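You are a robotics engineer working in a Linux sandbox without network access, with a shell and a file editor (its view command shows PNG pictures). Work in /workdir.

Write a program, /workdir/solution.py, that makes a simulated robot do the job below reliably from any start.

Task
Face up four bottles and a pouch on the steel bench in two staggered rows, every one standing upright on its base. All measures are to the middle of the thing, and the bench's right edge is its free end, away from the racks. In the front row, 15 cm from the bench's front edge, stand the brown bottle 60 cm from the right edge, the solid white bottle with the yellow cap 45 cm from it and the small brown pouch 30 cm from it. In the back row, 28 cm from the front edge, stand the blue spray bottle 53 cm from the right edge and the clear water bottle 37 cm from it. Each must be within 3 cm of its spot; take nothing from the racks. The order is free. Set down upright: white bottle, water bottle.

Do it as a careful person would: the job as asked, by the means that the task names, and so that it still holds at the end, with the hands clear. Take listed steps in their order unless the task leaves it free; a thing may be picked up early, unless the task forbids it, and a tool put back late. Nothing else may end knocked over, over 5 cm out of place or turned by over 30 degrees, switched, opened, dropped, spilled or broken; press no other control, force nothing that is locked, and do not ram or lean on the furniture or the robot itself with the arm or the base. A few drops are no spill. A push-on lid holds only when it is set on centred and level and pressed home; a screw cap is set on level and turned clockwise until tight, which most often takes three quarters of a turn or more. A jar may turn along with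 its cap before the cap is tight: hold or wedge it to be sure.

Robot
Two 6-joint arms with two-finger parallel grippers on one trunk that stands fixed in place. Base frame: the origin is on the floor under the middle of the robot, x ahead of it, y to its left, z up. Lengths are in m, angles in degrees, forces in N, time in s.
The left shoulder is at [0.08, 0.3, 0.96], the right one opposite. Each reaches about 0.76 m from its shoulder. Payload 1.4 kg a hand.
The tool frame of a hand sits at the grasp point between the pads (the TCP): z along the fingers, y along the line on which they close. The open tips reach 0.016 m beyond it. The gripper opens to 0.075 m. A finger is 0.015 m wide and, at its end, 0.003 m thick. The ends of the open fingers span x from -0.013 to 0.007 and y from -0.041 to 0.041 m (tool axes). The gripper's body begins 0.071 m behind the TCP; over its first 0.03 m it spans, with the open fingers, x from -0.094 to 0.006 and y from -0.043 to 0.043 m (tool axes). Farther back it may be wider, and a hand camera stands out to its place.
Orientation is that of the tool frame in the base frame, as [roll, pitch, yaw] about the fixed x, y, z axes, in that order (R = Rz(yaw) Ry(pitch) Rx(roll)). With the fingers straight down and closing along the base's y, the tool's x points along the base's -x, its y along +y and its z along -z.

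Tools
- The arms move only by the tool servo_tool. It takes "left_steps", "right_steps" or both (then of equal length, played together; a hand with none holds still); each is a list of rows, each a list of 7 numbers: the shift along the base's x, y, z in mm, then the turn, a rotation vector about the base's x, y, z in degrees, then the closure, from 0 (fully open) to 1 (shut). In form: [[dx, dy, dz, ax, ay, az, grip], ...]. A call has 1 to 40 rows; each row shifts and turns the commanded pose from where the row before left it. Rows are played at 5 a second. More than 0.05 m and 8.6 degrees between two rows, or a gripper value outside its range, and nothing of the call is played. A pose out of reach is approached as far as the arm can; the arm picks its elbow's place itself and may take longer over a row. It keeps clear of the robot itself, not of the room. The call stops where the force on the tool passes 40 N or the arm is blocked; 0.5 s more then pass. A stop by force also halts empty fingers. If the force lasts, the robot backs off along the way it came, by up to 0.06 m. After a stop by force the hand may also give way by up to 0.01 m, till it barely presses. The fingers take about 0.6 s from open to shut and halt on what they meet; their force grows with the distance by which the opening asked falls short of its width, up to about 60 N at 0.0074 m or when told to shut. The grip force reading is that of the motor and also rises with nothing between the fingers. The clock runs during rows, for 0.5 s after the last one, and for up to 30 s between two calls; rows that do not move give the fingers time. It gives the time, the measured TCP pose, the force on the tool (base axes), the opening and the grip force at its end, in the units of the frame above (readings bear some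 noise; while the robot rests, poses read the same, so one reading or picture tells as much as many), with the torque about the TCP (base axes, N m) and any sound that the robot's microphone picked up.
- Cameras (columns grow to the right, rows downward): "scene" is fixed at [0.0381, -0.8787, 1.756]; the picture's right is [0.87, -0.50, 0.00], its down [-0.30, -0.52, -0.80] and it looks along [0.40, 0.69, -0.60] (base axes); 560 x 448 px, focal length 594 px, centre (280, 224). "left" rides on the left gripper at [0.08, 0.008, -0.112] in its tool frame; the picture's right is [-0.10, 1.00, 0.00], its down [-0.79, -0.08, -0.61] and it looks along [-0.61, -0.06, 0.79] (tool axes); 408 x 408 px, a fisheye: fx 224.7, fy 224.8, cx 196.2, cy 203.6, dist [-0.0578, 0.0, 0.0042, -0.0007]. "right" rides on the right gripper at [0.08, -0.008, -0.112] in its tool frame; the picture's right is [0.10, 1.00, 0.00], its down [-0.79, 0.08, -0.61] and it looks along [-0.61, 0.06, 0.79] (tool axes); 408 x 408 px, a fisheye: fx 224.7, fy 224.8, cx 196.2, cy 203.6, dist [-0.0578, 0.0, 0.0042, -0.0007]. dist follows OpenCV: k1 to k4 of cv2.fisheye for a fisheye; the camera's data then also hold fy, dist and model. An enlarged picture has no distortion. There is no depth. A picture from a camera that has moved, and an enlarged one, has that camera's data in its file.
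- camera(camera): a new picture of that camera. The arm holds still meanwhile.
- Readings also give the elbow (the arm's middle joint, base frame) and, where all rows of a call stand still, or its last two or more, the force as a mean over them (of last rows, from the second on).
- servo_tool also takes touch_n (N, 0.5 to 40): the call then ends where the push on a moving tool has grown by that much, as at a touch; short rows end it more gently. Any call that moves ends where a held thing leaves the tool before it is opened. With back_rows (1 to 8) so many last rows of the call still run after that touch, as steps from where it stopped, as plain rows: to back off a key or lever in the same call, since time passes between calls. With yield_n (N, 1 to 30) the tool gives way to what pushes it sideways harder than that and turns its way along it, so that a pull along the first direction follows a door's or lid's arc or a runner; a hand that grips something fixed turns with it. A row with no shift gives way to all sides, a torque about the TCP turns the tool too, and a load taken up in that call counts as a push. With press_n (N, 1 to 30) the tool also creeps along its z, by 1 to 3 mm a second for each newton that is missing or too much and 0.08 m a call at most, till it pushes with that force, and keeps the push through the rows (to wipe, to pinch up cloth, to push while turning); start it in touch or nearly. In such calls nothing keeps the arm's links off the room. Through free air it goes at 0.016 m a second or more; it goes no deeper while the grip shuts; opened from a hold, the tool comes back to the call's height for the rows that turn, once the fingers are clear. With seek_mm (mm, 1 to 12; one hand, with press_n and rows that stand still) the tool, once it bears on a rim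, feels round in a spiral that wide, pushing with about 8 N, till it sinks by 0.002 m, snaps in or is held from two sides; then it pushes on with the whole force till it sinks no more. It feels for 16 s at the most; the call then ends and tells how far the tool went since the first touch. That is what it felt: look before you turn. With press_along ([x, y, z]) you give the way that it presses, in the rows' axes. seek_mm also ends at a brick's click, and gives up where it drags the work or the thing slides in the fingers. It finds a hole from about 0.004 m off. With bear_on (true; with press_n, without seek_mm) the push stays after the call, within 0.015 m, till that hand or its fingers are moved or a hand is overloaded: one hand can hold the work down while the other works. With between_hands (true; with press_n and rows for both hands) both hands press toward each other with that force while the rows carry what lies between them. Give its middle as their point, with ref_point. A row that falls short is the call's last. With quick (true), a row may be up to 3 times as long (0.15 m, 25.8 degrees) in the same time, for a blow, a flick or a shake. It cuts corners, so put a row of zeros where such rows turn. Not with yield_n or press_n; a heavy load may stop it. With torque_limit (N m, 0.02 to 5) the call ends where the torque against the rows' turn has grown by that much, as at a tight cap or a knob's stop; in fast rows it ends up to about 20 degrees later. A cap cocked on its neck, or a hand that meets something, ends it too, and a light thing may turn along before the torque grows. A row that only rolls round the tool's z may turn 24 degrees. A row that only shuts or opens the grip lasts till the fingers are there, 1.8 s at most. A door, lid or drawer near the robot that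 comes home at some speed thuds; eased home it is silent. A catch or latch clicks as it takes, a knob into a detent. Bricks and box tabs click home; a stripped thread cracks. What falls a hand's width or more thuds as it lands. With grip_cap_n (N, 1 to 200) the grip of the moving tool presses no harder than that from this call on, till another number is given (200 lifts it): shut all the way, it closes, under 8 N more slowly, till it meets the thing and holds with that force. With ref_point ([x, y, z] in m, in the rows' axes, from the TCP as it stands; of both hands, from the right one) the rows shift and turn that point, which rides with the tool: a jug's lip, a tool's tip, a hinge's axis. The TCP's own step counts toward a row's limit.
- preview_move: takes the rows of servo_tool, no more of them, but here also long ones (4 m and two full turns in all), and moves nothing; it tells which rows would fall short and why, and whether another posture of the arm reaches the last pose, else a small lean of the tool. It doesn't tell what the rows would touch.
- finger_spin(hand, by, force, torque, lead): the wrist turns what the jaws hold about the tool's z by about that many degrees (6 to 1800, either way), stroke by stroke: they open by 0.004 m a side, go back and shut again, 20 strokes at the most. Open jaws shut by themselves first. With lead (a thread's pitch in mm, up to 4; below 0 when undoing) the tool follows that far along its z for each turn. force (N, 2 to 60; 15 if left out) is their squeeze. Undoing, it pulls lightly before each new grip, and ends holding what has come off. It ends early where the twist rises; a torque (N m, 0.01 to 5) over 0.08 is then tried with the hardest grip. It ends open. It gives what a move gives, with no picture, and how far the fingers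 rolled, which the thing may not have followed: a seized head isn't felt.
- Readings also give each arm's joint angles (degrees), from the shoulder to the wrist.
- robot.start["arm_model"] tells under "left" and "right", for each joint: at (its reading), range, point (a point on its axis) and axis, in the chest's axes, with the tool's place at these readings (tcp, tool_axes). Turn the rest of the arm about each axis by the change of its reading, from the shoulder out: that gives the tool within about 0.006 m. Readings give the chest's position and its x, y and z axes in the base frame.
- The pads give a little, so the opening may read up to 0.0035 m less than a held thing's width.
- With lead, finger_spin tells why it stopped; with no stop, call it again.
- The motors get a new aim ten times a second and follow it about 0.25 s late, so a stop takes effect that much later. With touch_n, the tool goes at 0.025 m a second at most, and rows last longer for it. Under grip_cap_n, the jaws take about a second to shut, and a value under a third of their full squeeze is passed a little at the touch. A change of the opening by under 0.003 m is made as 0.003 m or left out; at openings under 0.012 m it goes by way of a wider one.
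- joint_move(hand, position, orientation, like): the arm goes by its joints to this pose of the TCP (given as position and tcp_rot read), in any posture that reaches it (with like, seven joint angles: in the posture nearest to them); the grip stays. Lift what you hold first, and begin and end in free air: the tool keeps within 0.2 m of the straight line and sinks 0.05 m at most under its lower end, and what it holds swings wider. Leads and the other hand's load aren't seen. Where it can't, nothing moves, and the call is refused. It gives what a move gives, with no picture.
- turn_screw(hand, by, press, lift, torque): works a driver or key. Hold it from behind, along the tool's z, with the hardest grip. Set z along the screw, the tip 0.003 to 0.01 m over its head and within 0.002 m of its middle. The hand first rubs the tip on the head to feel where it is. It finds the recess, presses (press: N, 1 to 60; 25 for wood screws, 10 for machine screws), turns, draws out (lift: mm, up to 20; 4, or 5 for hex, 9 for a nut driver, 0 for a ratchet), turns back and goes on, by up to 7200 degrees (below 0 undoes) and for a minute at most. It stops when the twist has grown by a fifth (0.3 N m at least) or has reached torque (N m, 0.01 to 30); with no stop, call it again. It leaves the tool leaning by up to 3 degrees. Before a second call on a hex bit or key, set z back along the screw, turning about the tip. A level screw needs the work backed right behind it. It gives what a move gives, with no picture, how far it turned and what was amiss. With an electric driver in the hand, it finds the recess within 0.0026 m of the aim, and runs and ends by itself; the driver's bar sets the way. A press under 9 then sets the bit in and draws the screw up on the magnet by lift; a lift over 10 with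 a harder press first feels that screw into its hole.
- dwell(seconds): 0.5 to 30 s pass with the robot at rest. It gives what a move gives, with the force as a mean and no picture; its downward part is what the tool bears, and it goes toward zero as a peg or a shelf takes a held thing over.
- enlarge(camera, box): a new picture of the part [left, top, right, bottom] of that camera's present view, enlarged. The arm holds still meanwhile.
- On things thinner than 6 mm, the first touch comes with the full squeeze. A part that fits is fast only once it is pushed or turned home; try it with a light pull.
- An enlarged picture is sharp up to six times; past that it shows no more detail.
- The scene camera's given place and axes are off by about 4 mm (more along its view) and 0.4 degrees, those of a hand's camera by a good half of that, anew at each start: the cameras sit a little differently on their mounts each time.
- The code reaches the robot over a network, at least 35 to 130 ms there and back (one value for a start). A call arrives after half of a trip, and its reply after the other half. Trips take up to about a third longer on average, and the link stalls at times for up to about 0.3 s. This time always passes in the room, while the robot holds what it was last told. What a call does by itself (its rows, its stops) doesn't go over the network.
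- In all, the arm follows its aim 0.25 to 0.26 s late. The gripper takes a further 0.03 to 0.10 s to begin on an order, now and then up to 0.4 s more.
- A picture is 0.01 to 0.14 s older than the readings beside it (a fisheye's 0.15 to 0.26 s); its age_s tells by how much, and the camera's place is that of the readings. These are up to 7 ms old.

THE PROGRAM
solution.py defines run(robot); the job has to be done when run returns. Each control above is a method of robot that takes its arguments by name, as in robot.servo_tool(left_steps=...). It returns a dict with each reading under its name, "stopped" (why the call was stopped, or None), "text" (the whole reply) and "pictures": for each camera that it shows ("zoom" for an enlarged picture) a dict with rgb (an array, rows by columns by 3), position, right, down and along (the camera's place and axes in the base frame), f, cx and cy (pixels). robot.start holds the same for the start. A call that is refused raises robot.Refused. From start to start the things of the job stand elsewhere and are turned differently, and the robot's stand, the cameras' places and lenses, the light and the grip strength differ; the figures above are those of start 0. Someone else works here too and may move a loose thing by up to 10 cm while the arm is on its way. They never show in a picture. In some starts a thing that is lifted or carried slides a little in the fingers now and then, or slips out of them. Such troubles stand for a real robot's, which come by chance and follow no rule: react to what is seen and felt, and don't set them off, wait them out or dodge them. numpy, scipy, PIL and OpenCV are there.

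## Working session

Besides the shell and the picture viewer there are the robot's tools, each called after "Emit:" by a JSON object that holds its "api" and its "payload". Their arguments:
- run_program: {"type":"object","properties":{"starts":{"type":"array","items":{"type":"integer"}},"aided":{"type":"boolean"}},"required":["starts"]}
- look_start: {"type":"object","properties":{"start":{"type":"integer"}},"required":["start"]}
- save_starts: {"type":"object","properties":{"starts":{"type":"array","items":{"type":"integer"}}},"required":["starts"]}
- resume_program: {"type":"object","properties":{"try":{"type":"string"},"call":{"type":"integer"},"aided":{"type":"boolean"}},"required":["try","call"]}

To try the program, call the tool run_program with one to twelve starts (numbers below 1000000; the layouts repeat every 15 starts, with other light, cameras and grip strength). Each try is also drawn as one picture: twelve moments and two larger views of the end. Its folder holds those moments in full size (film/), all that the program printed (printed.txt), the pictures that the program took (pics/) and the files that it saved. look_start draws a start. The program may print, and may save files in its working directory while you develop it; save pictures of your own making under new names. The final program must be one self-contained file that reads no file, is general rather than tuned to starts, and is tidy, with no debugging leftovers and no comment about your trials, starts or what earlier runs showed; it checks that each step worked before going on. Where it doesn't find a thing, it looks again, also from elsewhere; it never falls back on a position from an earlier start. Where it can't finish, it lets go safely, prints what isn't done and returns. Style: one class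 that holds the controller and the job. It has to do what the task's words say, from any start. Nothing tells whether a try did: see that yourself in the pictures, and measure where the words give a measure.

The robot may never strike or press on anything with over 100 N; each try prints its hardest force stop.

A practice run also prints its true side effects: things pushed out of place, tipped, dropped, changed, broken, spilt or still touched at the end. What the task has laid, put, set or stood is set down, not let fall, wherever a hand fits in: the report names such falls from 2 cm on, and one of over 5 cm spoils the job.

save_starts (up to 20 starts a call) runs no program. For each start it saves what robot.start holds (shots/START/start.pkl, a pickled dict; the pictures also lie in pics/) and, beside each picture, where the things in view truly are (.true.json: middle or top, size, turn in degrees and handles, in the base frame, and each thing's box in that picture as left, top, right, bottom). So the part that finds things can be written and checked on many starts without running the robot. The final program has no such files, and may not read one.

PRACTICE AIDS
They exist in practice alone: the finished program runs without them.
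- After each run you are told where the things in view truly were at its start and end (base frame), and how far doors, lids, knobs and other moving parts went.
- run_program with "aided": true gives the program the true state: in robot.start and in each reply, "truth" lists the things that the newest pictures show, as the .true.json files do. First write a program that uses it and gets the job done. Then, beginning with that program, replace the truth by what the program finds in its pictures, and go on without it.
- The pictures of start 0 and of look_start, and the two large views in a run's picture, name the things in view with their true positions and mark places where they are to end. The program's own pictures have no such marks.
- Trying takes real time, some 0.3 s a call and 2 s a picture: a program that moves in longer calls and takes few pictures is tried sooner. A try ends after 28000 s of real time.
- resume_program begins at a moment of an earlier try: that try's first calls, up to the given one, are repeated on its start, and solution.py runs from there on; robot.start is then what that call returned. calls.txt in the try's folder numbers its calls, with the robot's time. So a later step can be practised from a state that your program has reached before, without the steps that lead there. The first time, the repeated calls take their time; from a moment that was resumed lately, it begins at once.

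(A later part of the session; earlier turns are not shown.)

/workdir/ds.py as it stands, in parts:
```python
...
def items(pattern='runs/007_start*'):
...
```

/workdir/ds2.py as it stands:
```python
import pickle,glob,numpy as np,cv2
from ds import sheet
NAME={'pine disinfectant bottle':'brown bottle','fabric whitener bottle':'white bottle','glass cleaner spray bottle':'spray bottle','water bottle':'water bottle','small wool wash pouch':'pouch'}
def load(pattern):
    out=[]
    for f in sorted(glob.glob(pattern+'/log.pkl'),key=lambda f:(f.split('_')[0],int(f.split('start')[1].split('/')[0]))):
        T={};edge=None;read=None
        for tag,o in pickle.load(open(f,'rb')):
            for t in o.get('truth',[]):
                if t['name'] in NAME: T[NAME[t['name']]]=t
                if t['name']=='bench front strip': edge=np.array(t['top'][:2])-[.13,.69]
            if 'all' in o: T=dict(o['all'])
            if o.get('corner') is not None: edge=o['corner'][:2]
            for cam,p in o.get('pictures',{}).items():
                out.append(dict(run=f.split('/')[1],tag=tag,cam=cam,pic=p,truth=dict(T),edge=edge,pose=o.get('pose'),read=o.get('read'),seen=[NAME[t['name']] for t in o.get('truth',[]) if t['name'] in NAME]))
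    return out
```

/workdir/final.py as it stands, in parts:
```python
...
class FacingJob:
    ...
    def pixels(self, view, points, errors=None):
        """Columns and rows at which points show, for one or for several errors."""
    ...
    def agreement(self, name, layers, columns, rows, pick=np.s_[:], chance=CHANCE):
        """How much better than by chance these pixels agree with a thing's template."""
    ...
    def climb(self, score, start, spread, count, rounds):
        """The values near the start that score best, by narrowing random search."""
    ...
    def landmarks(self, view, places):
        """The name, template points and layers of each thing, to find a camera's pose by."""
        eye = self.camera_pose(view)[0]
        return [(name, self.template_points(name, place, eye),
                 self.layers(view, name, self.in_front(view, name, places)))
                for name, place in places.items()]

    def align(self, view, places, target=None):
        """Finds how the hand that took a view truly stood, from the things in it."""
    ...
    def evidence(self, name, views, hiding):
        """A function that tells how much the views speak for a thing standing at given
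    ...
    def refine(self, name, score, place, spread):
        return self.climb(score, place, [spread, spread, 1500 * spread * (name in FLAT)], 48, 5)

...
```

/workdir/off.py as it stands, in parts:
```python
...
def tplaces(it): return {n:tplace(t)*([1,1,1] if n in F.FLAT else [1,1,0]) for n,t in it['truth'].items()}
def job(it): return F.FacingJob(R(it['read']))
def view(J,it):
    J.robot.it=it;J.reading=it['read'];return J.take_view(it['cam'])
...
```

Emit:
{"api": "run_program", "payload": {"starts": [48,46,51,47], "aided": true}}

```text
start 48: the program ran to its end; ended at 310 s after 160 calls; force stops 0; side effects: none; picture: runs/020_start48/film.png
truly, at the start (base frame, m): pine disinfectant bottle middle [0.686, 0.02, 0.992], turned -90.0 degrees; bench front strip top [0.49, 0.215, 0.9], turned -90.0 degrees; fabric whitener bottle middle [0.686, -0.12, 0.998], turned -90.0 degrees; glass cleaner spray bottle middle [0.663, 0.192, 1.02], turned 0.0 degrees; stock bench top [0.879, 0.215, 0.9], turned -90.0 degrees; water bottle middle [0.682, -0.278, 1.006], turned -65.0 degrees; small wool wash pouch middle [0.525, -0.272, 1.007], turned 0.0 degrees; right cupboard door middle [0.397, -0.231, 0.499], turned to 0.0 degrees (shut 0.0, open 100.0); spray trigger middle [0.63, 0.192, 1.1], turned to -0.0 degrees (shut 0.0, open 20.0); top bench drawer middle [0.54, 0.607, 0.744], slid to 0.0 (shut 0.0, open 0.4); left cupboard door middle [0.397, 0.161, 0.499], turned to 0.0 degrees (shut 0.0, open 100.0); lid middle [0.682, -0.278, 1.11], turned -65.0 degrees
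truly, at the end (base frame, m): pine disinfectant bottle middle [0.686, 0.02, 0.992], turned -90.0 degrees; bench front strip top [0.49, 0.215, 0.9], turned -90.0 degrees; fabric whitener bottle middle [0.686, -0.12, 0.998], turned -90.0 degrees; glass cleaner spray bottle middle [0.663, 0.192, 1.02], turned 0.0 degrees; stock bench top [0.879, 0.215, 0.9], turned -90.0 degrees; water bottle middle [0.682, -0.278, 1.006], turned -65.0 degrees; small wool wash pouch middle [0.527, -0.245, 1.007]; spray trigger middle [0.63, 0.192, 1.1], turned to -0.0 degrees (shut 0.0, open 20.0); lid middle [0.682, -0.278, 1.11], turned -65.0 degrees
truly, parts that move: right cupboard door turns from 0 (shut) to 100 (open) degrees: 0 at the start, 0 to 0 on the way, 0 at the end; spray trigger turns from 0 (shut) to 20 (open) degrees: -0 at the start, -0 to -0 on the way, -0 at the end; top bench drawer slides from 0 (shut) to 400 (open) mm: 0 at the start, 0 to 0 on the way, 0 at the end; left cupboard door turns from 0 (shut) to 100 (open) degrees: 0 at the start, 0 to 0 on the way, 0 at the end; printer power switch turns from 8 (shut) to -8 (open) degrees: 8 at the start, 8 to 8 on the way, 8 at the end; green print key slides from 0 (shut) to 4 (open) mm: -0 at the start, -0 to -0 on the way, -0 at the end; printer lid turns from 0 (shut) to 100 (open) degrees: -0 at the start, -0 to -0 on the way, -0 at the end

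start 46: the program ran to its end; ended at 303 s after 160 calls; force stops 0; side effects: none; picture: runs/020_start46/film.png
truly, at the start (base frame, m): pine disinfectant bottle middle [0.639, -0.03, 0.992], turned -90.0 degrees; bench front strip top [0.44, 0.165, 0.9], turned -90.0 degrees; fabric whitener bottle middle [0.639, -0.17, 0.998], turned -90.0 degrees; glass cleaner spray bottle middle [0.608, 0.126, 1.02], turned 0.0 degrees; water bottle middle [0.637, -0.324, 1.006], turned 162.0 degrees; small wool wash pouch middle [0.499, -0.333, 1.007], turned 0.0 degrees; spray trigger middle [0.575, 0.126, 1.1], turned to -0.0 degrees (shut 0.0, open 20.0); microfibre cloth middle [0.442, 0.663, 0.903], its own corners [[0.331, 0.778, 0.903], [0.326, 0.56, 0.904], [0.546, 0.553, 0.903], [0.551, 0.771, 0.904]], 100% lying open; lid middle [0.637, -0.324, 1.11], turned 162.0 degrees; top bench drawer middle [0.49, 0.557, 0.744], slid to 0.0 (shut 0.0, open 0.4)
truly, at the end (base frame, m): pine disinfectant bottle middle [0.639, -0.03, 0.992], turned -90.0 degrees; bench front strip top [0.44, 0.165, 0.9], turned -90.0 degrees; fabric whitener bottle middle [0.639, -0.17, 0.998], turned -90.0 degrees; glass cleaner spray bottle middle [0.608, 0.126, 1.02], turned 0.0 degrees; stock bench top [0.828, 0.165, 0.9], turned -90.0 degrees; water bottle middle [0.637, -0.324, 1.006], turned 162.0 degrees; small wool wash pouch middle [0.436, -0.438, 1.007]; spray trigger middle [0.575, 0.126, 1.1], turned to -0.0 degrees (shut 0.0, open 20.0); lid middle [0.637, -0.324, 1.11], turned 162.0 degrees; yellow cap middle [0.639, -0.17, 1.089], turned -90.0 degrees
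truly, parts that move: spray trigger turns from 0 (shut) to 20 (open) degrees: -0 at the start, -0 to -0 on the way, -0 at the end; top bench drawer slides from 0 (shut) to 400 (open) mm: 0 at the start, 0 to 0 on the way, 0 at the end; printer power switch turns from 8 (shut) to -8 (open) degrees: 8 at the start, 8 to 8 on the way, 8 at the end; green print key slides from 0 (shut) to 4 (open) mm: -0 at the start, -0 to -0 on the way, -0 at the end; kitchen scale tare button slides from 0 (shut) to 2 (open) mm: -0 at the start, -0 to -0 on the way, -0 at the end; printer lid turns from 0 (shut) to 100 (open) degrees: -0 at the start, -0 to -0 on the way, -0 at the end

start 51: the program ran to its end; ended at 296 s after 160 calls; force stops 0; side effects: none; picture: runs/020_start51/film.png
truly, at the start (base frame, m): pine disinfectant bottle middle [0.668, 0.07, 0.992], turned -90.0 degrees; bench front strip top [0.44, 0.265, 0.9], turned -90.0 degrees; fabric whitener bottle middle [0.668, -0.07, 0.998], turned -90.0 degrees; glass cleaner spray bottle middle [0.617, 0.241, 1.02], turned 0.0 degrees; stock bench top [0.828, 0.265, 0.9], turned -90.0 degrees; water bottle middle [0.634, -0.22, 1.006], turned 85.0 degrees; small wool wash pouch middle [0.489, -0.219, 1.007], turned 0.0 degrees; spray trigger middle [0.584, 0.241, 1.1], turned to -0.0 degrees (shut 0.0, open 20.0); cream cap middle [0.668, 0.07, 1.079], turned -90.0 degrees
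truly, at the end (base frame, m): pine disinfectant bottle middle [0.668, 0.07, 0.992], turned -90.0 degrees; bench front strip top [0.44, 0.265, 0.9], turned -90.0 degrees; fabric whitener bottle middle [0.668, -0.07, 0.998], turned -90.0 degrees; glass cleaner spray bottle middle [0.617, 0.241, 1.02], turned 0.0 degrees; stock bench top [0.828, 0.265, 0.9], turned -90.0 degrees; water bottle middle [0.634, -0.22, 1.006], turned 85.0 degrees; small wool wash pouch middle [0.452, -0.176, 1.007]; spray trigger middle [0.584, 0.241, 1.1], turned to -0.0 degrees (shut 0.0, open 20.0); lid middle [0.634, -0.22, 1.11], turned 85.0 degrees
truly, parts that move: spray trigger turns from 0 (shut) to 20 (open) degrees: -0 at the start, -0 to -0 on the way, -0 at the end; printer power switch turns from 8 (shut) to -8 (open) degrees: 8 at the start, 8 to 8 on the way, 8 at the end; green print key slides from 0 (shut) to 4 (open) mm: -0 at the start, -0 to -0 on the way, -0 at the end; printer lid turns from 0 (shut) to 100 (open) degrees: -0 at the start, -0 to -0 on the way, -0 at the end

start 47: the program ran to its end; ended at 152 s after 82 calls; force stops 0; side effects: pouch tipped; pouch was dropped, not set down; small wool wash pouch was let fall 8 cm into its place; picture: runs/020_start47/film.png
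truly, at the start (base frame, m): pine disinfectant bottle middle [0.705, 0.137, 0.992], turned -90.0 degrees; bench front strip top [0.49, 0.315, 0.9], turned -90.0 degrees; fabric whitener bottle middle [0.705, -0.003, 0.998], turned -90.0 degrees; glass cleaner spray bottle middle [0.663, 0.263, 1.02], turned 0.0 degrees; water bottle middle [0.68, -0.178, 1.006], turned -75.0 degrees; small wool wash pouch middle [0.506, -0.17, 1.007], turned 0.0 degrees; spray trigger middle [0.63, 0.263, 1.1], turned to -0.0 degrees (shut 0.0, open 20.0); left cupboard door middle [0.397, 0.261, 0.499], turned to 0.0 degrees (shut 0.0, open 100.0); right cupboard door middle [0.397, -0.131, 0.499], turned to 0.0 degrees (shut 0.0, open 100.0)
truly, at the end (base frame, m): pine disinfectant bottle middle [0.705, 0.137, 0.992], turned -90.0 degrees; bench front strip top [0.49, 0.315, 0.9], turned -90.0 degrees; fabric whitener bottle middle [0.705, -0.003, 0.998], turned -90.0 degrees; glass cleaner spray bottle middle [0.663, 0.263, 1.02], turned 0.0 degrees; stock bench top [0.879, 0.315, 0.9], turned -90.0 degrees; water bottle middle [0.68, -0.178, 1.006], turned -75.0 degrees; small wool wash pouch middle [0.379, -0.085, 0.923]; spray trigger middle [0.63, 0.263, 1.1], turned to -0.0 degrees (shut 0.0, open 20.0); lid middle [0.68, -0.178, 1.11], turned -75.0 degrees
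truly, parts that move: spray trigger turns from 0 (shut) to 20 (open) degrees: -0 at the start, -0 to -0 on the way, -0 at the end; left cupboard door turns from 0 (shut) to 100 (open) degrees: 0 at the start, 0 to 0 on the way, 0 at the end; right cupboard door turns from 0 (shut) to 100 (open) degrees: 0 at the start, 0 to 0 on the way, 0 at the end; printer power switch turns from 8 (shut) to -8 (open) degrees: 8 at the start, 8 to 8 on the way, 8 at the end; green print key slides from 0 (shut) to 4 (open) mm: -0 at the start, -0 to -0 on the way, -0 at the end
```

```bash
cd /workdir; for s in 48 46 51 47; do grep RESULT runs/020_start$s/log.txt | sed "s/.*RESULT/$s/"; done | sort -k2,2n -k3,3n | column -t; tail -12 runs/020_start47/log.txt | cut -c1-200; grep -hE "STOPPED|reach" runs/020*/log.txt | cut -c1-150
```

```text
105.1 r 421   see bro 1.6(4,6) whi 1.1(3,4) pou 1.4(-2,-1,6) spr 1.2(3,7,-3) wat 1.1(3,1) r[1,1,-2,-3,-2,9] 
105.1 r 421 RESULT 0.016 24 1 6.0 -3.0 -8.0 -3.0 -3 3 1.007
110.5 r 432   see bro 1.8(4,6) whi 1.4(3,4) pou 0.9(-4,1,1) spr 1.3(2,6,-4) wat 1.0(3,1) r[0,2,-2,-2,4,6] 
117.3 r 447 grasp pouch right [ 0.472 -0.138  1.1    2.622 40.   ] True gap 0.0016 err [-0.  1. -1.] pushed [ 0. -3.  0.] None
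122.8 r 468 carry [ 0.464 -0.275  1.1    0.    40.   ] True gap 0.0016 err [-1.  1.  0.] thing [ 9.  1. -1.] None
128.1 r 497   see bro 1.7(4,6) whi 1.6(3,4) pou 1.3(4,2,4) spr 1.2(3,7,-4) wat 1.0(3,1) r[1,1,-2,-5,0,9] 
128.1 r 497 RESULT 0.016 40 1 -4.0 1.0 -19.0 4.0 -2 2 1.007
133.4 r 510   see bro 1.6(4,6) whi 1.6(3,4) pou 0.7(57,21,38) spr 1.2(4,7,-5) wat 0.9(3,2) r[1,1,-3,-5,15,0] 
141.0 r 534 grasp pouch right [ 0.51  -0.25   1.1    1.943 24.   ] True gap 0.002 err [2. 0. 2.] pushed [-1.  1.  0.] None
146.0 r 558 carry [ 0.492 -0.135  1.1    0.    24.   ] True gap 0.002 err [3. 2. 8.] thing [  1. -11.  -6.] None
151.7 r 582   see bro 1.1(4,6) whi 1.3(4,3) pou 0.4(20,-37,89) spr 1.2(2,7,-3) wat 1.1(3,1) r[1,0,-2,-1,-3,-3] 
151.7 r 582 RESULT 0.008 24 1 57.0 21.0 -121.0 50.0 -29 60 0.923
297.1 r1102 STOPPED stopped in row 8 (right hand): the held thing left the tool; the commanded pose is now the measured onebash: column: command not found
```

View /workdir/runs/020_start47/film.png

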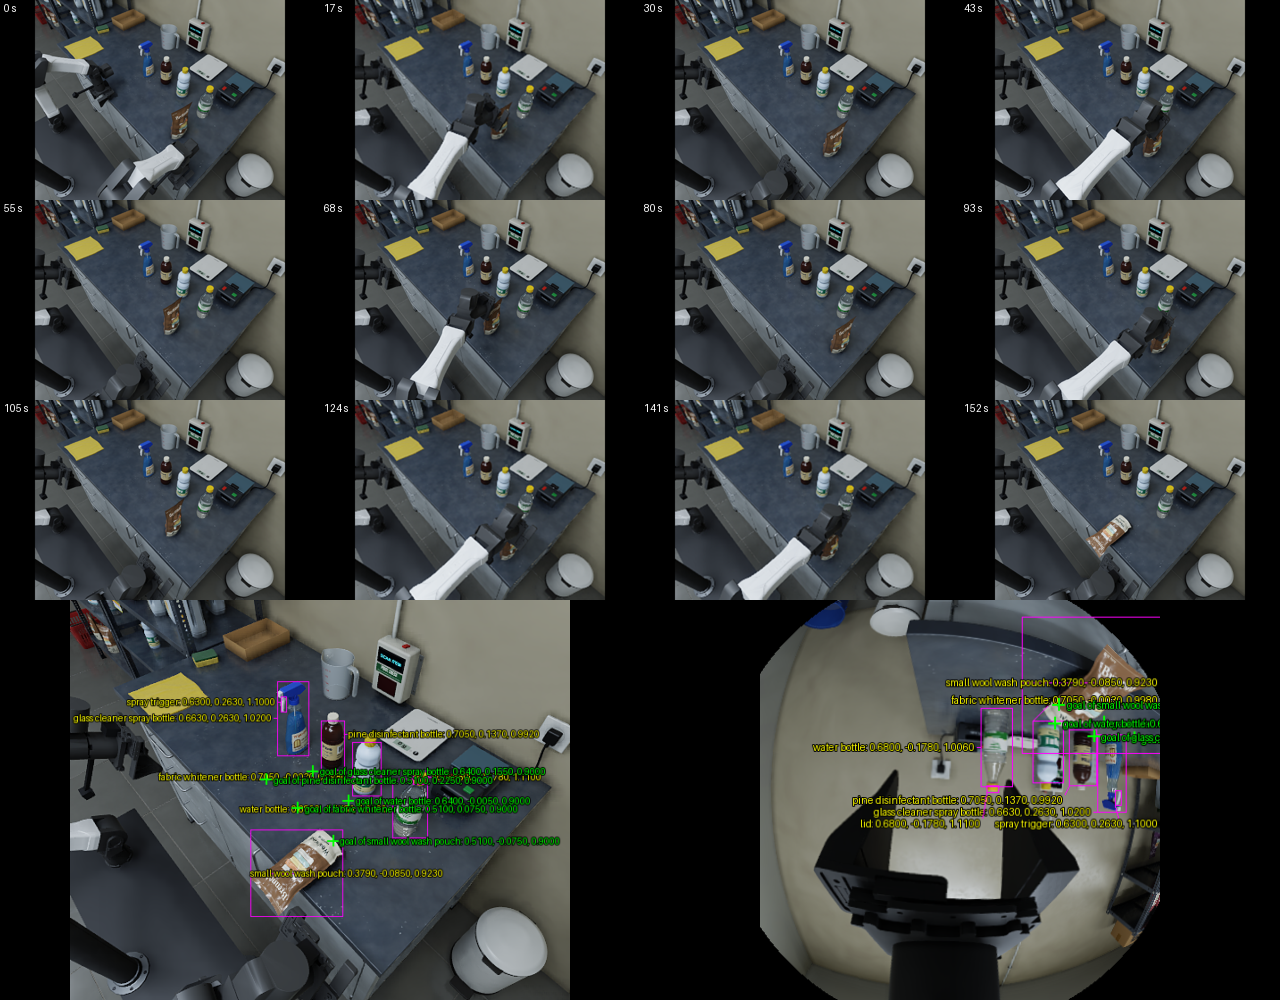

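```bash
cd /workdir && for s in 48 46 51 47; do grep RESULT runs/020_start$s/log.txt | sed "s/.*RESULT/$s/"; done | sort -k2,2n -k3,3n | tr '\n' '|' | fold -w 200; echo; ls runs/020_start47/pics | tail -22 | tr '\n' ' '; tail -22 runs/020_start47/calls.txt | cut -c1-120
```

```text
46 0 24 1 1.0 15.0 40.0 -18.0 -1 5 1.007|46 0 24 1 3.0 17.0 34.0 -25.0 0 7 1.007|47 0 24 1 -10.0 -1.0 40.0 -9.0 -7 -4 1.007|48 0 24 1 -10.0 4.0 27.0 -10.0 2 5 1.007|48 0 24 1 -9.0 3.0 16.0 9.0 6 9 1.0
07|51 0 24 1 -3.0 -3.0 19.0 13.0 -2 2 1.007|51 0 24 1 -4.0 -5.0 6.0 13.0 5 7 1.007|46 0 40 1 1.0 14.0 18.0 -21.0 -2 4 1.007|46 0 40 1 6.0 23.0 33.0 -18.0 1 1 1.007|48 0 40 1 -7.0 6.0 14.0 -11.0 -1 3 1
.007|48 0 40 1 -9.0 4.0 18.0 -12.0 3 5 1.007|51 0 40 1 -10.0 -5.0 13.0 4.0 -2 2 1.007|51 0 40 1 -5.0 -3.0 26.0 9.0 0 4 1.007|46 0.008 24 1 -2.0 13.0 9.0 -8.0 -4 -4 1.007|46 0.008 24 1 3.0 14.0 5.0 -10
.0 -3 -2 1.007|47 0.008 24 1 -15.0 0.0 1.0 3.0 -9 -3 1.007|47 0.008 24 1 57.0 21.0 -121.0 50.0 -29 60 0.923|48 0.008 24 1 -8.0 4.0 1.0 -1.0 0 4 1.007|48 0.008 24 1 -8.0 5.0 17.0 -2.0 -5 -1 1.007|51 0.
008 24 1 -2.0 -4.0 4.0 8.0 -4 0 1.007|51 0.008 24 1 -4.0 -5.0 -2.0 3.0 8 11 1.007|46 0.008 40 0 3.0 17.0 -14.0 -153.0 -3 -3 1.007|46 0.008 40 1 -0.0 10.0 3.0 -14.0 -1 4 1.007|47 0.008 40 1 8.0 -3.0 -7
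.0 10.0 -1 3 1.007|48 0.008 40 1 -8.0 4.0 22.0 -4.0 -8 -5 1.007|48 0.008 40 1 -9.0 3.0 -17.0 10.0 5 8 1.007|51 0.008 40 1 -3.0 -3.0 2.0 9.0 0 2 1.007|51 0.008 40 1 -4.0 -2.0 16.0 4.0 5 9 1.007|46 0.01
6 24 1 3.0 16.0 5.0 -15.0 1 2 1.007|46 0.016 24 1 5.0 18.0 -1.0 -16.0 -2 -1 1.007|47 0.016 24 1 6.0 -3.0 -8.0 -3.0 -3 3 1.007|48 0.016 24 1 -13.0 6.0 24.0 -8.0 7 10 1.007|48 0.016 24 1 -9.0 4.0 54.0 1
7.0 23 24 1.007|51 0.016 24 1 -3.0 -6.0 -18.0 15.0 -3 1 1.007|51 0.016 24 1 -4.0 -5.0 -20.0 8.0 10 12 1.007|46 0.016 40 1 -2.0 7.0 13.0 -3.0 0 5 1.007|46 0.016 40 1 5.0 21.0 5.0 -21.0 0 0 1.007|47 0.0
16 40 1 -4.0 1.0 -19.0 4.0 -2 2 1.007|48 0.016 40 1 -10.0 4.0 -7.0 -10.0 -2 2 1.007|48 0.016 40 1 -9.0 3.0 -26.0 6.0 9 11 1.007|51 0.016 40 1 -3.0 -2.0 3.0 6.0 7 10 1.007|51 0.016 40 1 -4.0 -5.0 -7.0 
8.0 -1 -2 1.007|
071_right.json 071_right.png 073_scene.json 073_scene.png 074_right.json 074_right.png 079_scene.json 079_scene.png 085_scene.json 085_scene.png 086_right.json 086_right.png 088_scene.json 088_scene.png 089_right.json 089_right.png 094_scene.json 094_scene.png 100_scene.json 100_scene.png 101_right.json 101_right.png 61 116.0 s servo_tool
62 117.3 s servo_tool
63 117.4 s camera
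64 122.8 s servo_tool
65 124.1 s servo_tool
66 125.9 s servo_tool
67 128.1 s servo_tool
68 128.2 s camera
69 128.3 s camera
70 133.4 s servo_tool
71 133.5 s camera
72 133.7 s camera
73 138.7 s servo_tool
74 139.6 s servo_tool
75 141.0 s servo_tool
76 141.0 s camera
77 146.0 s servo_tool
78 147.4 s servo_tool
79 149.1 s servo_tool
80 151.7 s servo_tool
81 151.8 s camera
82 152.0 s camera
```

```bash
cd /workdir && python3 - <<'E'
import cv2,numpy as np
d='runs/020_start47/pics/'
a=cv2.imread(d+'088_scene.png');b=cv2.imread(d+'089_right.png')[::-1,::-1]
cv2.imwrite('v.png',np.hstack([cv2.resize(a,(840,672)),cv2.resize(b,(672,672))]))
E
cat runs/020_start47/pics/089_right.json; ls runs/020_start47
```

```text
{"position": [0.2573, -0.293, 1.0614], "right": [-0.1107, 0.9877, -0.111], "down": [-0.2567, 0.0795, 0.9632], "along": [0.9601, 0.1351, 0.2448], "f": 224.7, "cx": 196.2, "cy": 203.6, "fy": 224.8, "dist": [-0.0578, 0.0, 0.0042, -0.0007], "model": "fisheye", "age_s": 0.204}calls.txt
film
film.png
log.txt
pics
printed.txt
solution.py
```

View /workdir/v.png

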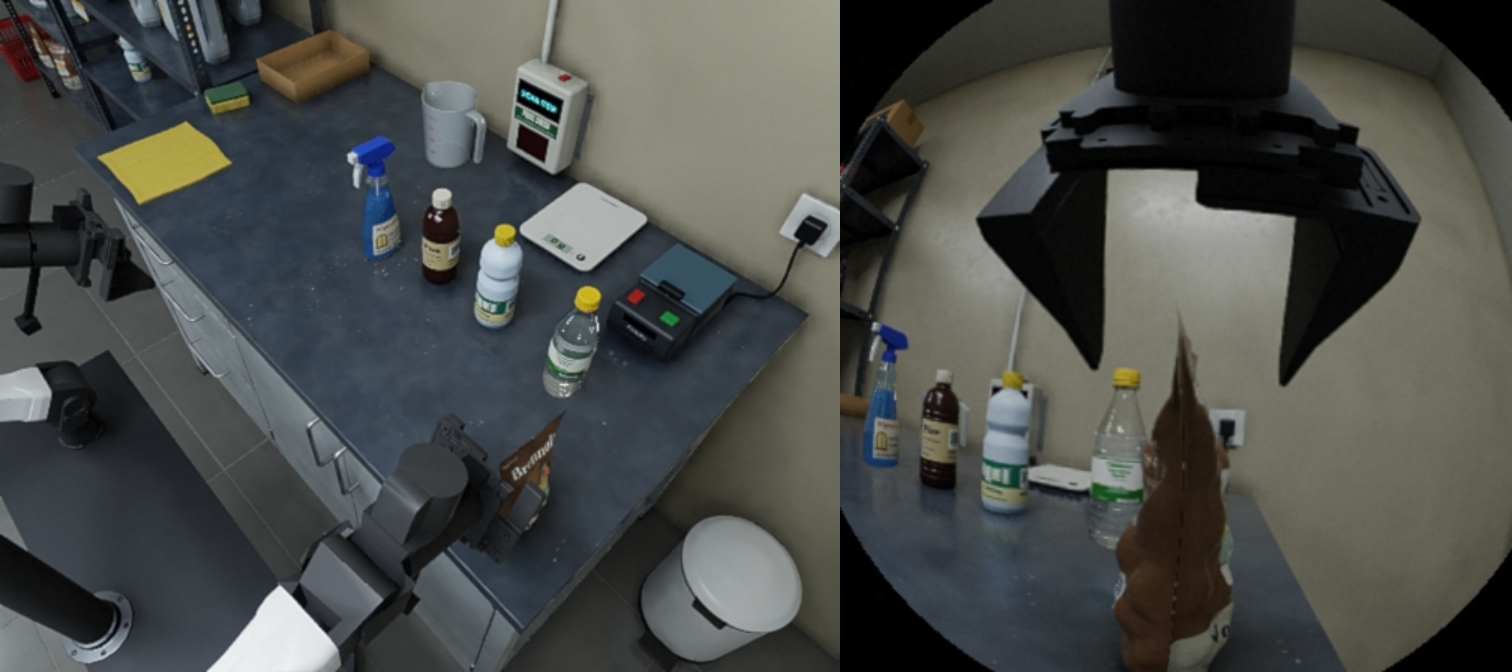

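```bash
cd /workdir && export OMP_NUM_THREADS=1 OPENBLAS_NUM_THREADS=1 && cat > mkclose.py <<'E'
from off import *
import json,glob
from scipy.spatial.transform import Rotation as Ro
C=[]
for d in sorted(glob.glob('runs/019_start*')):
    I=load(d)
    C+=[I[k:k+2] for k in range(len(I)-1) if I[k]['tag'].startswith('close') and I[k]['cam']=='scene' and I[k+1]['cam']!='scene']
# the failed look
d='runs/020_start47/pics/';g=[]
ref=[c for c in C if c[0]['run']=='019_start47'][0]
for f in ('088_scene','089_right'):
    p=json.load(open(d+f+'.json'));p['rgb']=cv2.imread(d+f+'.png')[...,::-1].copy();g.append(dict(ref[0],cam=f[4:],pic=p,tag='close pouch',run='020_start47'))
p=g[1]['pic'];Rt=np.array([p['right'],p['down'],p['along']]).T@np.linalg.inv(np.array([[.1,1,0],[-.79,.08,-.61],[-.61,.06,.79]]).T);Rt=Ro.from_matrix(Rt)
read=dict(ref[0]['read'],right_position=(p['position']-Rt.apply([.08,-.008,-.112])).tolist(),right_tcp_rot=Rt.as_euler('xyz',degrees=True).tolist(),left_position=[.25,.3,1.1],left_tcp_rot=[180,57,180])
T=dict(ref[0]['truth']);T['pouch']=dict(centre=[.461,-.271,1.007],yaw=-2.)
for i in g: i['read']=read;i['truth']=T
pickle.dump([g]+C,open('close.pkl','wb'));print(len(C))
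E
python3 mkclose.py; cat > t17.py <<'E'
from off import *
import sys
from multiprocessing import Pool
C=pickle.load(open('close.pkl','rb'))
def one(k):
    g=C[k];J=job(g[0]);n=g[0]['tag'][6:];P=tplaces(g[1]);V=[view(J,it) for it in g]
    for v in V: 
        if v.camera=='scene':
            marks=J.landmarks(v,P);v.error=J.climb(lambda e:sum(J.agreement(m,l,*J.pixels(v,p,e)) for m,p,l in marks)-.01*np.square(e/F.SCENE_ERROR).sum(1),v.error,F.SCENE_ERROR,100,6)
        else: J.align(v,P,n)
    others={o:p for o,p in P.items() if o!=n};sc=J.evidence(n,V,[others]*2)
    loc=J.refine(n,sc,P[n],.006);parts=[J.evidence(n,[v],[others])(loc) for v in V]
    # best far alternative
    best=(-1,None)
    for a in range(8):
        for r in (.04,.08):
            q=J.refine(n,sc,P[n]+[r*np.cos(a*np.pi/4),r*np.sin(a*np.pi/4),0],.012)
            if np.linalg.norm((q-P[n])[:2])>.02 and sc(q)>best[0]: best=(sc(q),q)
    print(k,g[0]['run'],n[:5],g[1]['cam'][0],'local %.2f (%.2f+%.2f)'%(sc(loc),*parts),((loc-P[n])*[1e3,1e3,1]).round(),'far %.2f'%best[0],((best[1]-P[n])*[1e3,1e3,1]).round(),flush=True)
if __name__=='__main__':
    cv2.setNumThreads(1)
    with Pool(2) as p: p.map(one,range(len(C)),1)
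E
python3 t17.py > t17.out; grep pouch t17.out | sort -n; grep -v pouch t17.out | awk '{print $3,$6,$(NF>0?0:0)}' | sed -E 's/^(\w+) ([0-9.]+) .*far ([-0-9.]+).*/\1 \2 \3/' | sort | awk '{a[$1]=a[$1]" "$2"/"$3}END{for(k in a)print k,a[k]}'
```

```text
77
0 020_start47 pouch r local 0.70 (0.27+0.43) [4. 2. 3.] far 0.45 [47. 10. 11.]
3 019_start20 pouch r local 0.70 (0.45+0.26) [-2. -0. -3.] far 0.27 [-49. -64.  18.]
5 019_start20 pouch r local 0.85 (0.36+0.49) [-3. -1. -1.] far 0.50 [22.  0. 20.]
6 019_start20 pouch r local 0.55 (0.27+0.28) [0. 0. 6.] far 0.22 [-60.  -4.   7.]
7 019_start20 pouch r local 0.50 (0.23+0.27) [-0.  0. 11.] far 0.24 [55. -1. 20.]
8 019_start20 pouch r local 0.52 (0.24+0.28) [ 0. -1.  4.] far 0.27 [52. -6.  8.]
9 019_start20 pouch r local 0.61 (0.27+0.34) [-2. -2. 13.] far 0.28 [ 74. -17.  20.]
16 019_start45 pouch r local 0.75 (0.48+0.27) [-2. -1. -1.] far 0.25 [-58.   1.   5.]
18 019_start45 pouch r local 0.83 (0.27+0.56) [-0. -0. -1.] far 0.62 [21.  1. 19.]
21 019_start46 pouch r local 0.91 (0.73+0.18) [-4. -4. -4.] far 0.39 [30. 76. 16.]
25 019_start46 pouch r local 1.16 (0.70+0.47) [-1.  0.  7.] far 0.38 [-29. -64. -10.]
26 019_start46 pouch r local 0.62 (0.33+0.30) [1. 0. 2.] far 0.28 [-36.  13.  53.]
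27 019_start46 pouch r local 0.65 (0.35+0.30) [-1.  0.  6.] far 0.37 [ 13.  17. -74.]
31 019_start47 pouch r local 0.48 (0.35+0.13) [-14.  -1.  -8.] far 0.33 [-25.   0. -16.]
34 019_start47 pouch r local 0.61 (0.17+0.44) [-2. -1.  2.] far 0.57 [48.  7.  2.]
37 019_start48 pouch r local 0.46 (0.33+0.12) [-6. -2. -1.] far 0.21 [-40. -57.  10.]
42 019_start48 pouch r local 0.81 (0.34+0.46) [-2. -1. -1.] far 0.34 [54.  0. -7.]
43 019_start48 pouch r local 0.54 (0.17+0.36) [-3. -1. 21.] far 0.35 [-22.  -2.  21.]
44 019_start48 pouch r local 0.49 (0.19+0.30) [2. 1. 6.] far 0.26 [-21.  -4.   9.]
49 019_start49 pouch r local 0.83 (0.44+0.40) [-5.  1.  2.] far 0.40 [48.  9. 19.]
51 019_start49 pouch r local 0.91 (0.31+0.60) [-0.  1.  3.] far 0.31 [-64. -13.  19.]
52 019_start49 pouch r local 0.86 (0.37+0.50) [-1.  1. 13.] far 0.32 [62. 14. -8.]
53 019_start49 pouch r local 0.60 (0.44+0.16) [-0.  0. -1.] far 0.28 [-37.  73. -30.]
54 019_start49 pouch r local 0.74 (0.51+0.24) [0. 2. 1.] far 0.27 [54. 56.  2.]
55 019_start49 pouch r local 0.75 (0.48+0.27) [-0.  0.  1.] far 0.43 [-11.  24. -25.]
58 019_start51 pouch r local 0.62 (0.45+0.17) [ -7.  -3. -10.] far 0.26 [-34. -62.  15.]
60 019_start51 pouch r local 1.04 (0.44+0.60) [-1.  0.  2.] far 0.35 [-65.  -8.   6.]
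61 019_start51 pouch r local 0.35 (0.19+0.16) [-1. -1. 12.] far 0.18 [55. 12. 21.]
62 019_start51 pouch r local 0.44 (0.20+0.24) [-2. -1. -0.] far 0.23 [72. 21. -8.]
67 019_start52 pouch r local 1.01 (0.72+0.29) [-4. -0. -4.] far 0.44 [ 9. 74. 21.]
69 019_start52 pouch r local 1.22 (0.74+0.48) [-0. -0.  1.] far 0.44 [ 16. 102. -27.]
70 019_start52 pouch r local 1.00 (0.55+0.44) [ 1. -0. -1.] far 0.37 [ 11.  79. -21.]
72 019_start52 pouch r local 1.26 (0.77+0.50) [-1.  1.  3.] far 0.47 [ 13.  96. -25.]
73 019_start52 pouch r local 1.01 (0.62+0.40) [-0.  2.  9.] far 0.47 [13. 74. 28.]
74 019_start52 pouch r local 0.88 (0.62+0.26) [-1.  1.  6.] far 0.57 [  1.  22. -14.]
water  0.77/0.01 0.78/0.08 0.82/0.26 1.06/-0.03 1.10/0.24 1.15/0.01 1.28/0.24 1.29/0.23 1.30/0.14 1.31/0.16
brown  1.09/0.26 1.16/0.25 1.21/0.01 1.27/0.22 1.31/0.09 1.51/0.22 1.53/0.12 1.55/0.17 1.61/0.28 1.71/0.09 1.73/0.20
white  1.02/0.03 1.04/0.03 1.06/0.01 1.07/0.12 1.13/0.05 1.34/0.03 1.54/0.11 1.69/0.03 1.77/0.08
spray  0.82/0.10 0.87/0.07 0.97/0.14 1.01/0.16 1.02/0.15 1.06/0.40 1.07/0.22 1.07/0.47 1.08/0.16 1.09/0.00 1.09/0.30 1.16/0.50 1.18/0.24
```

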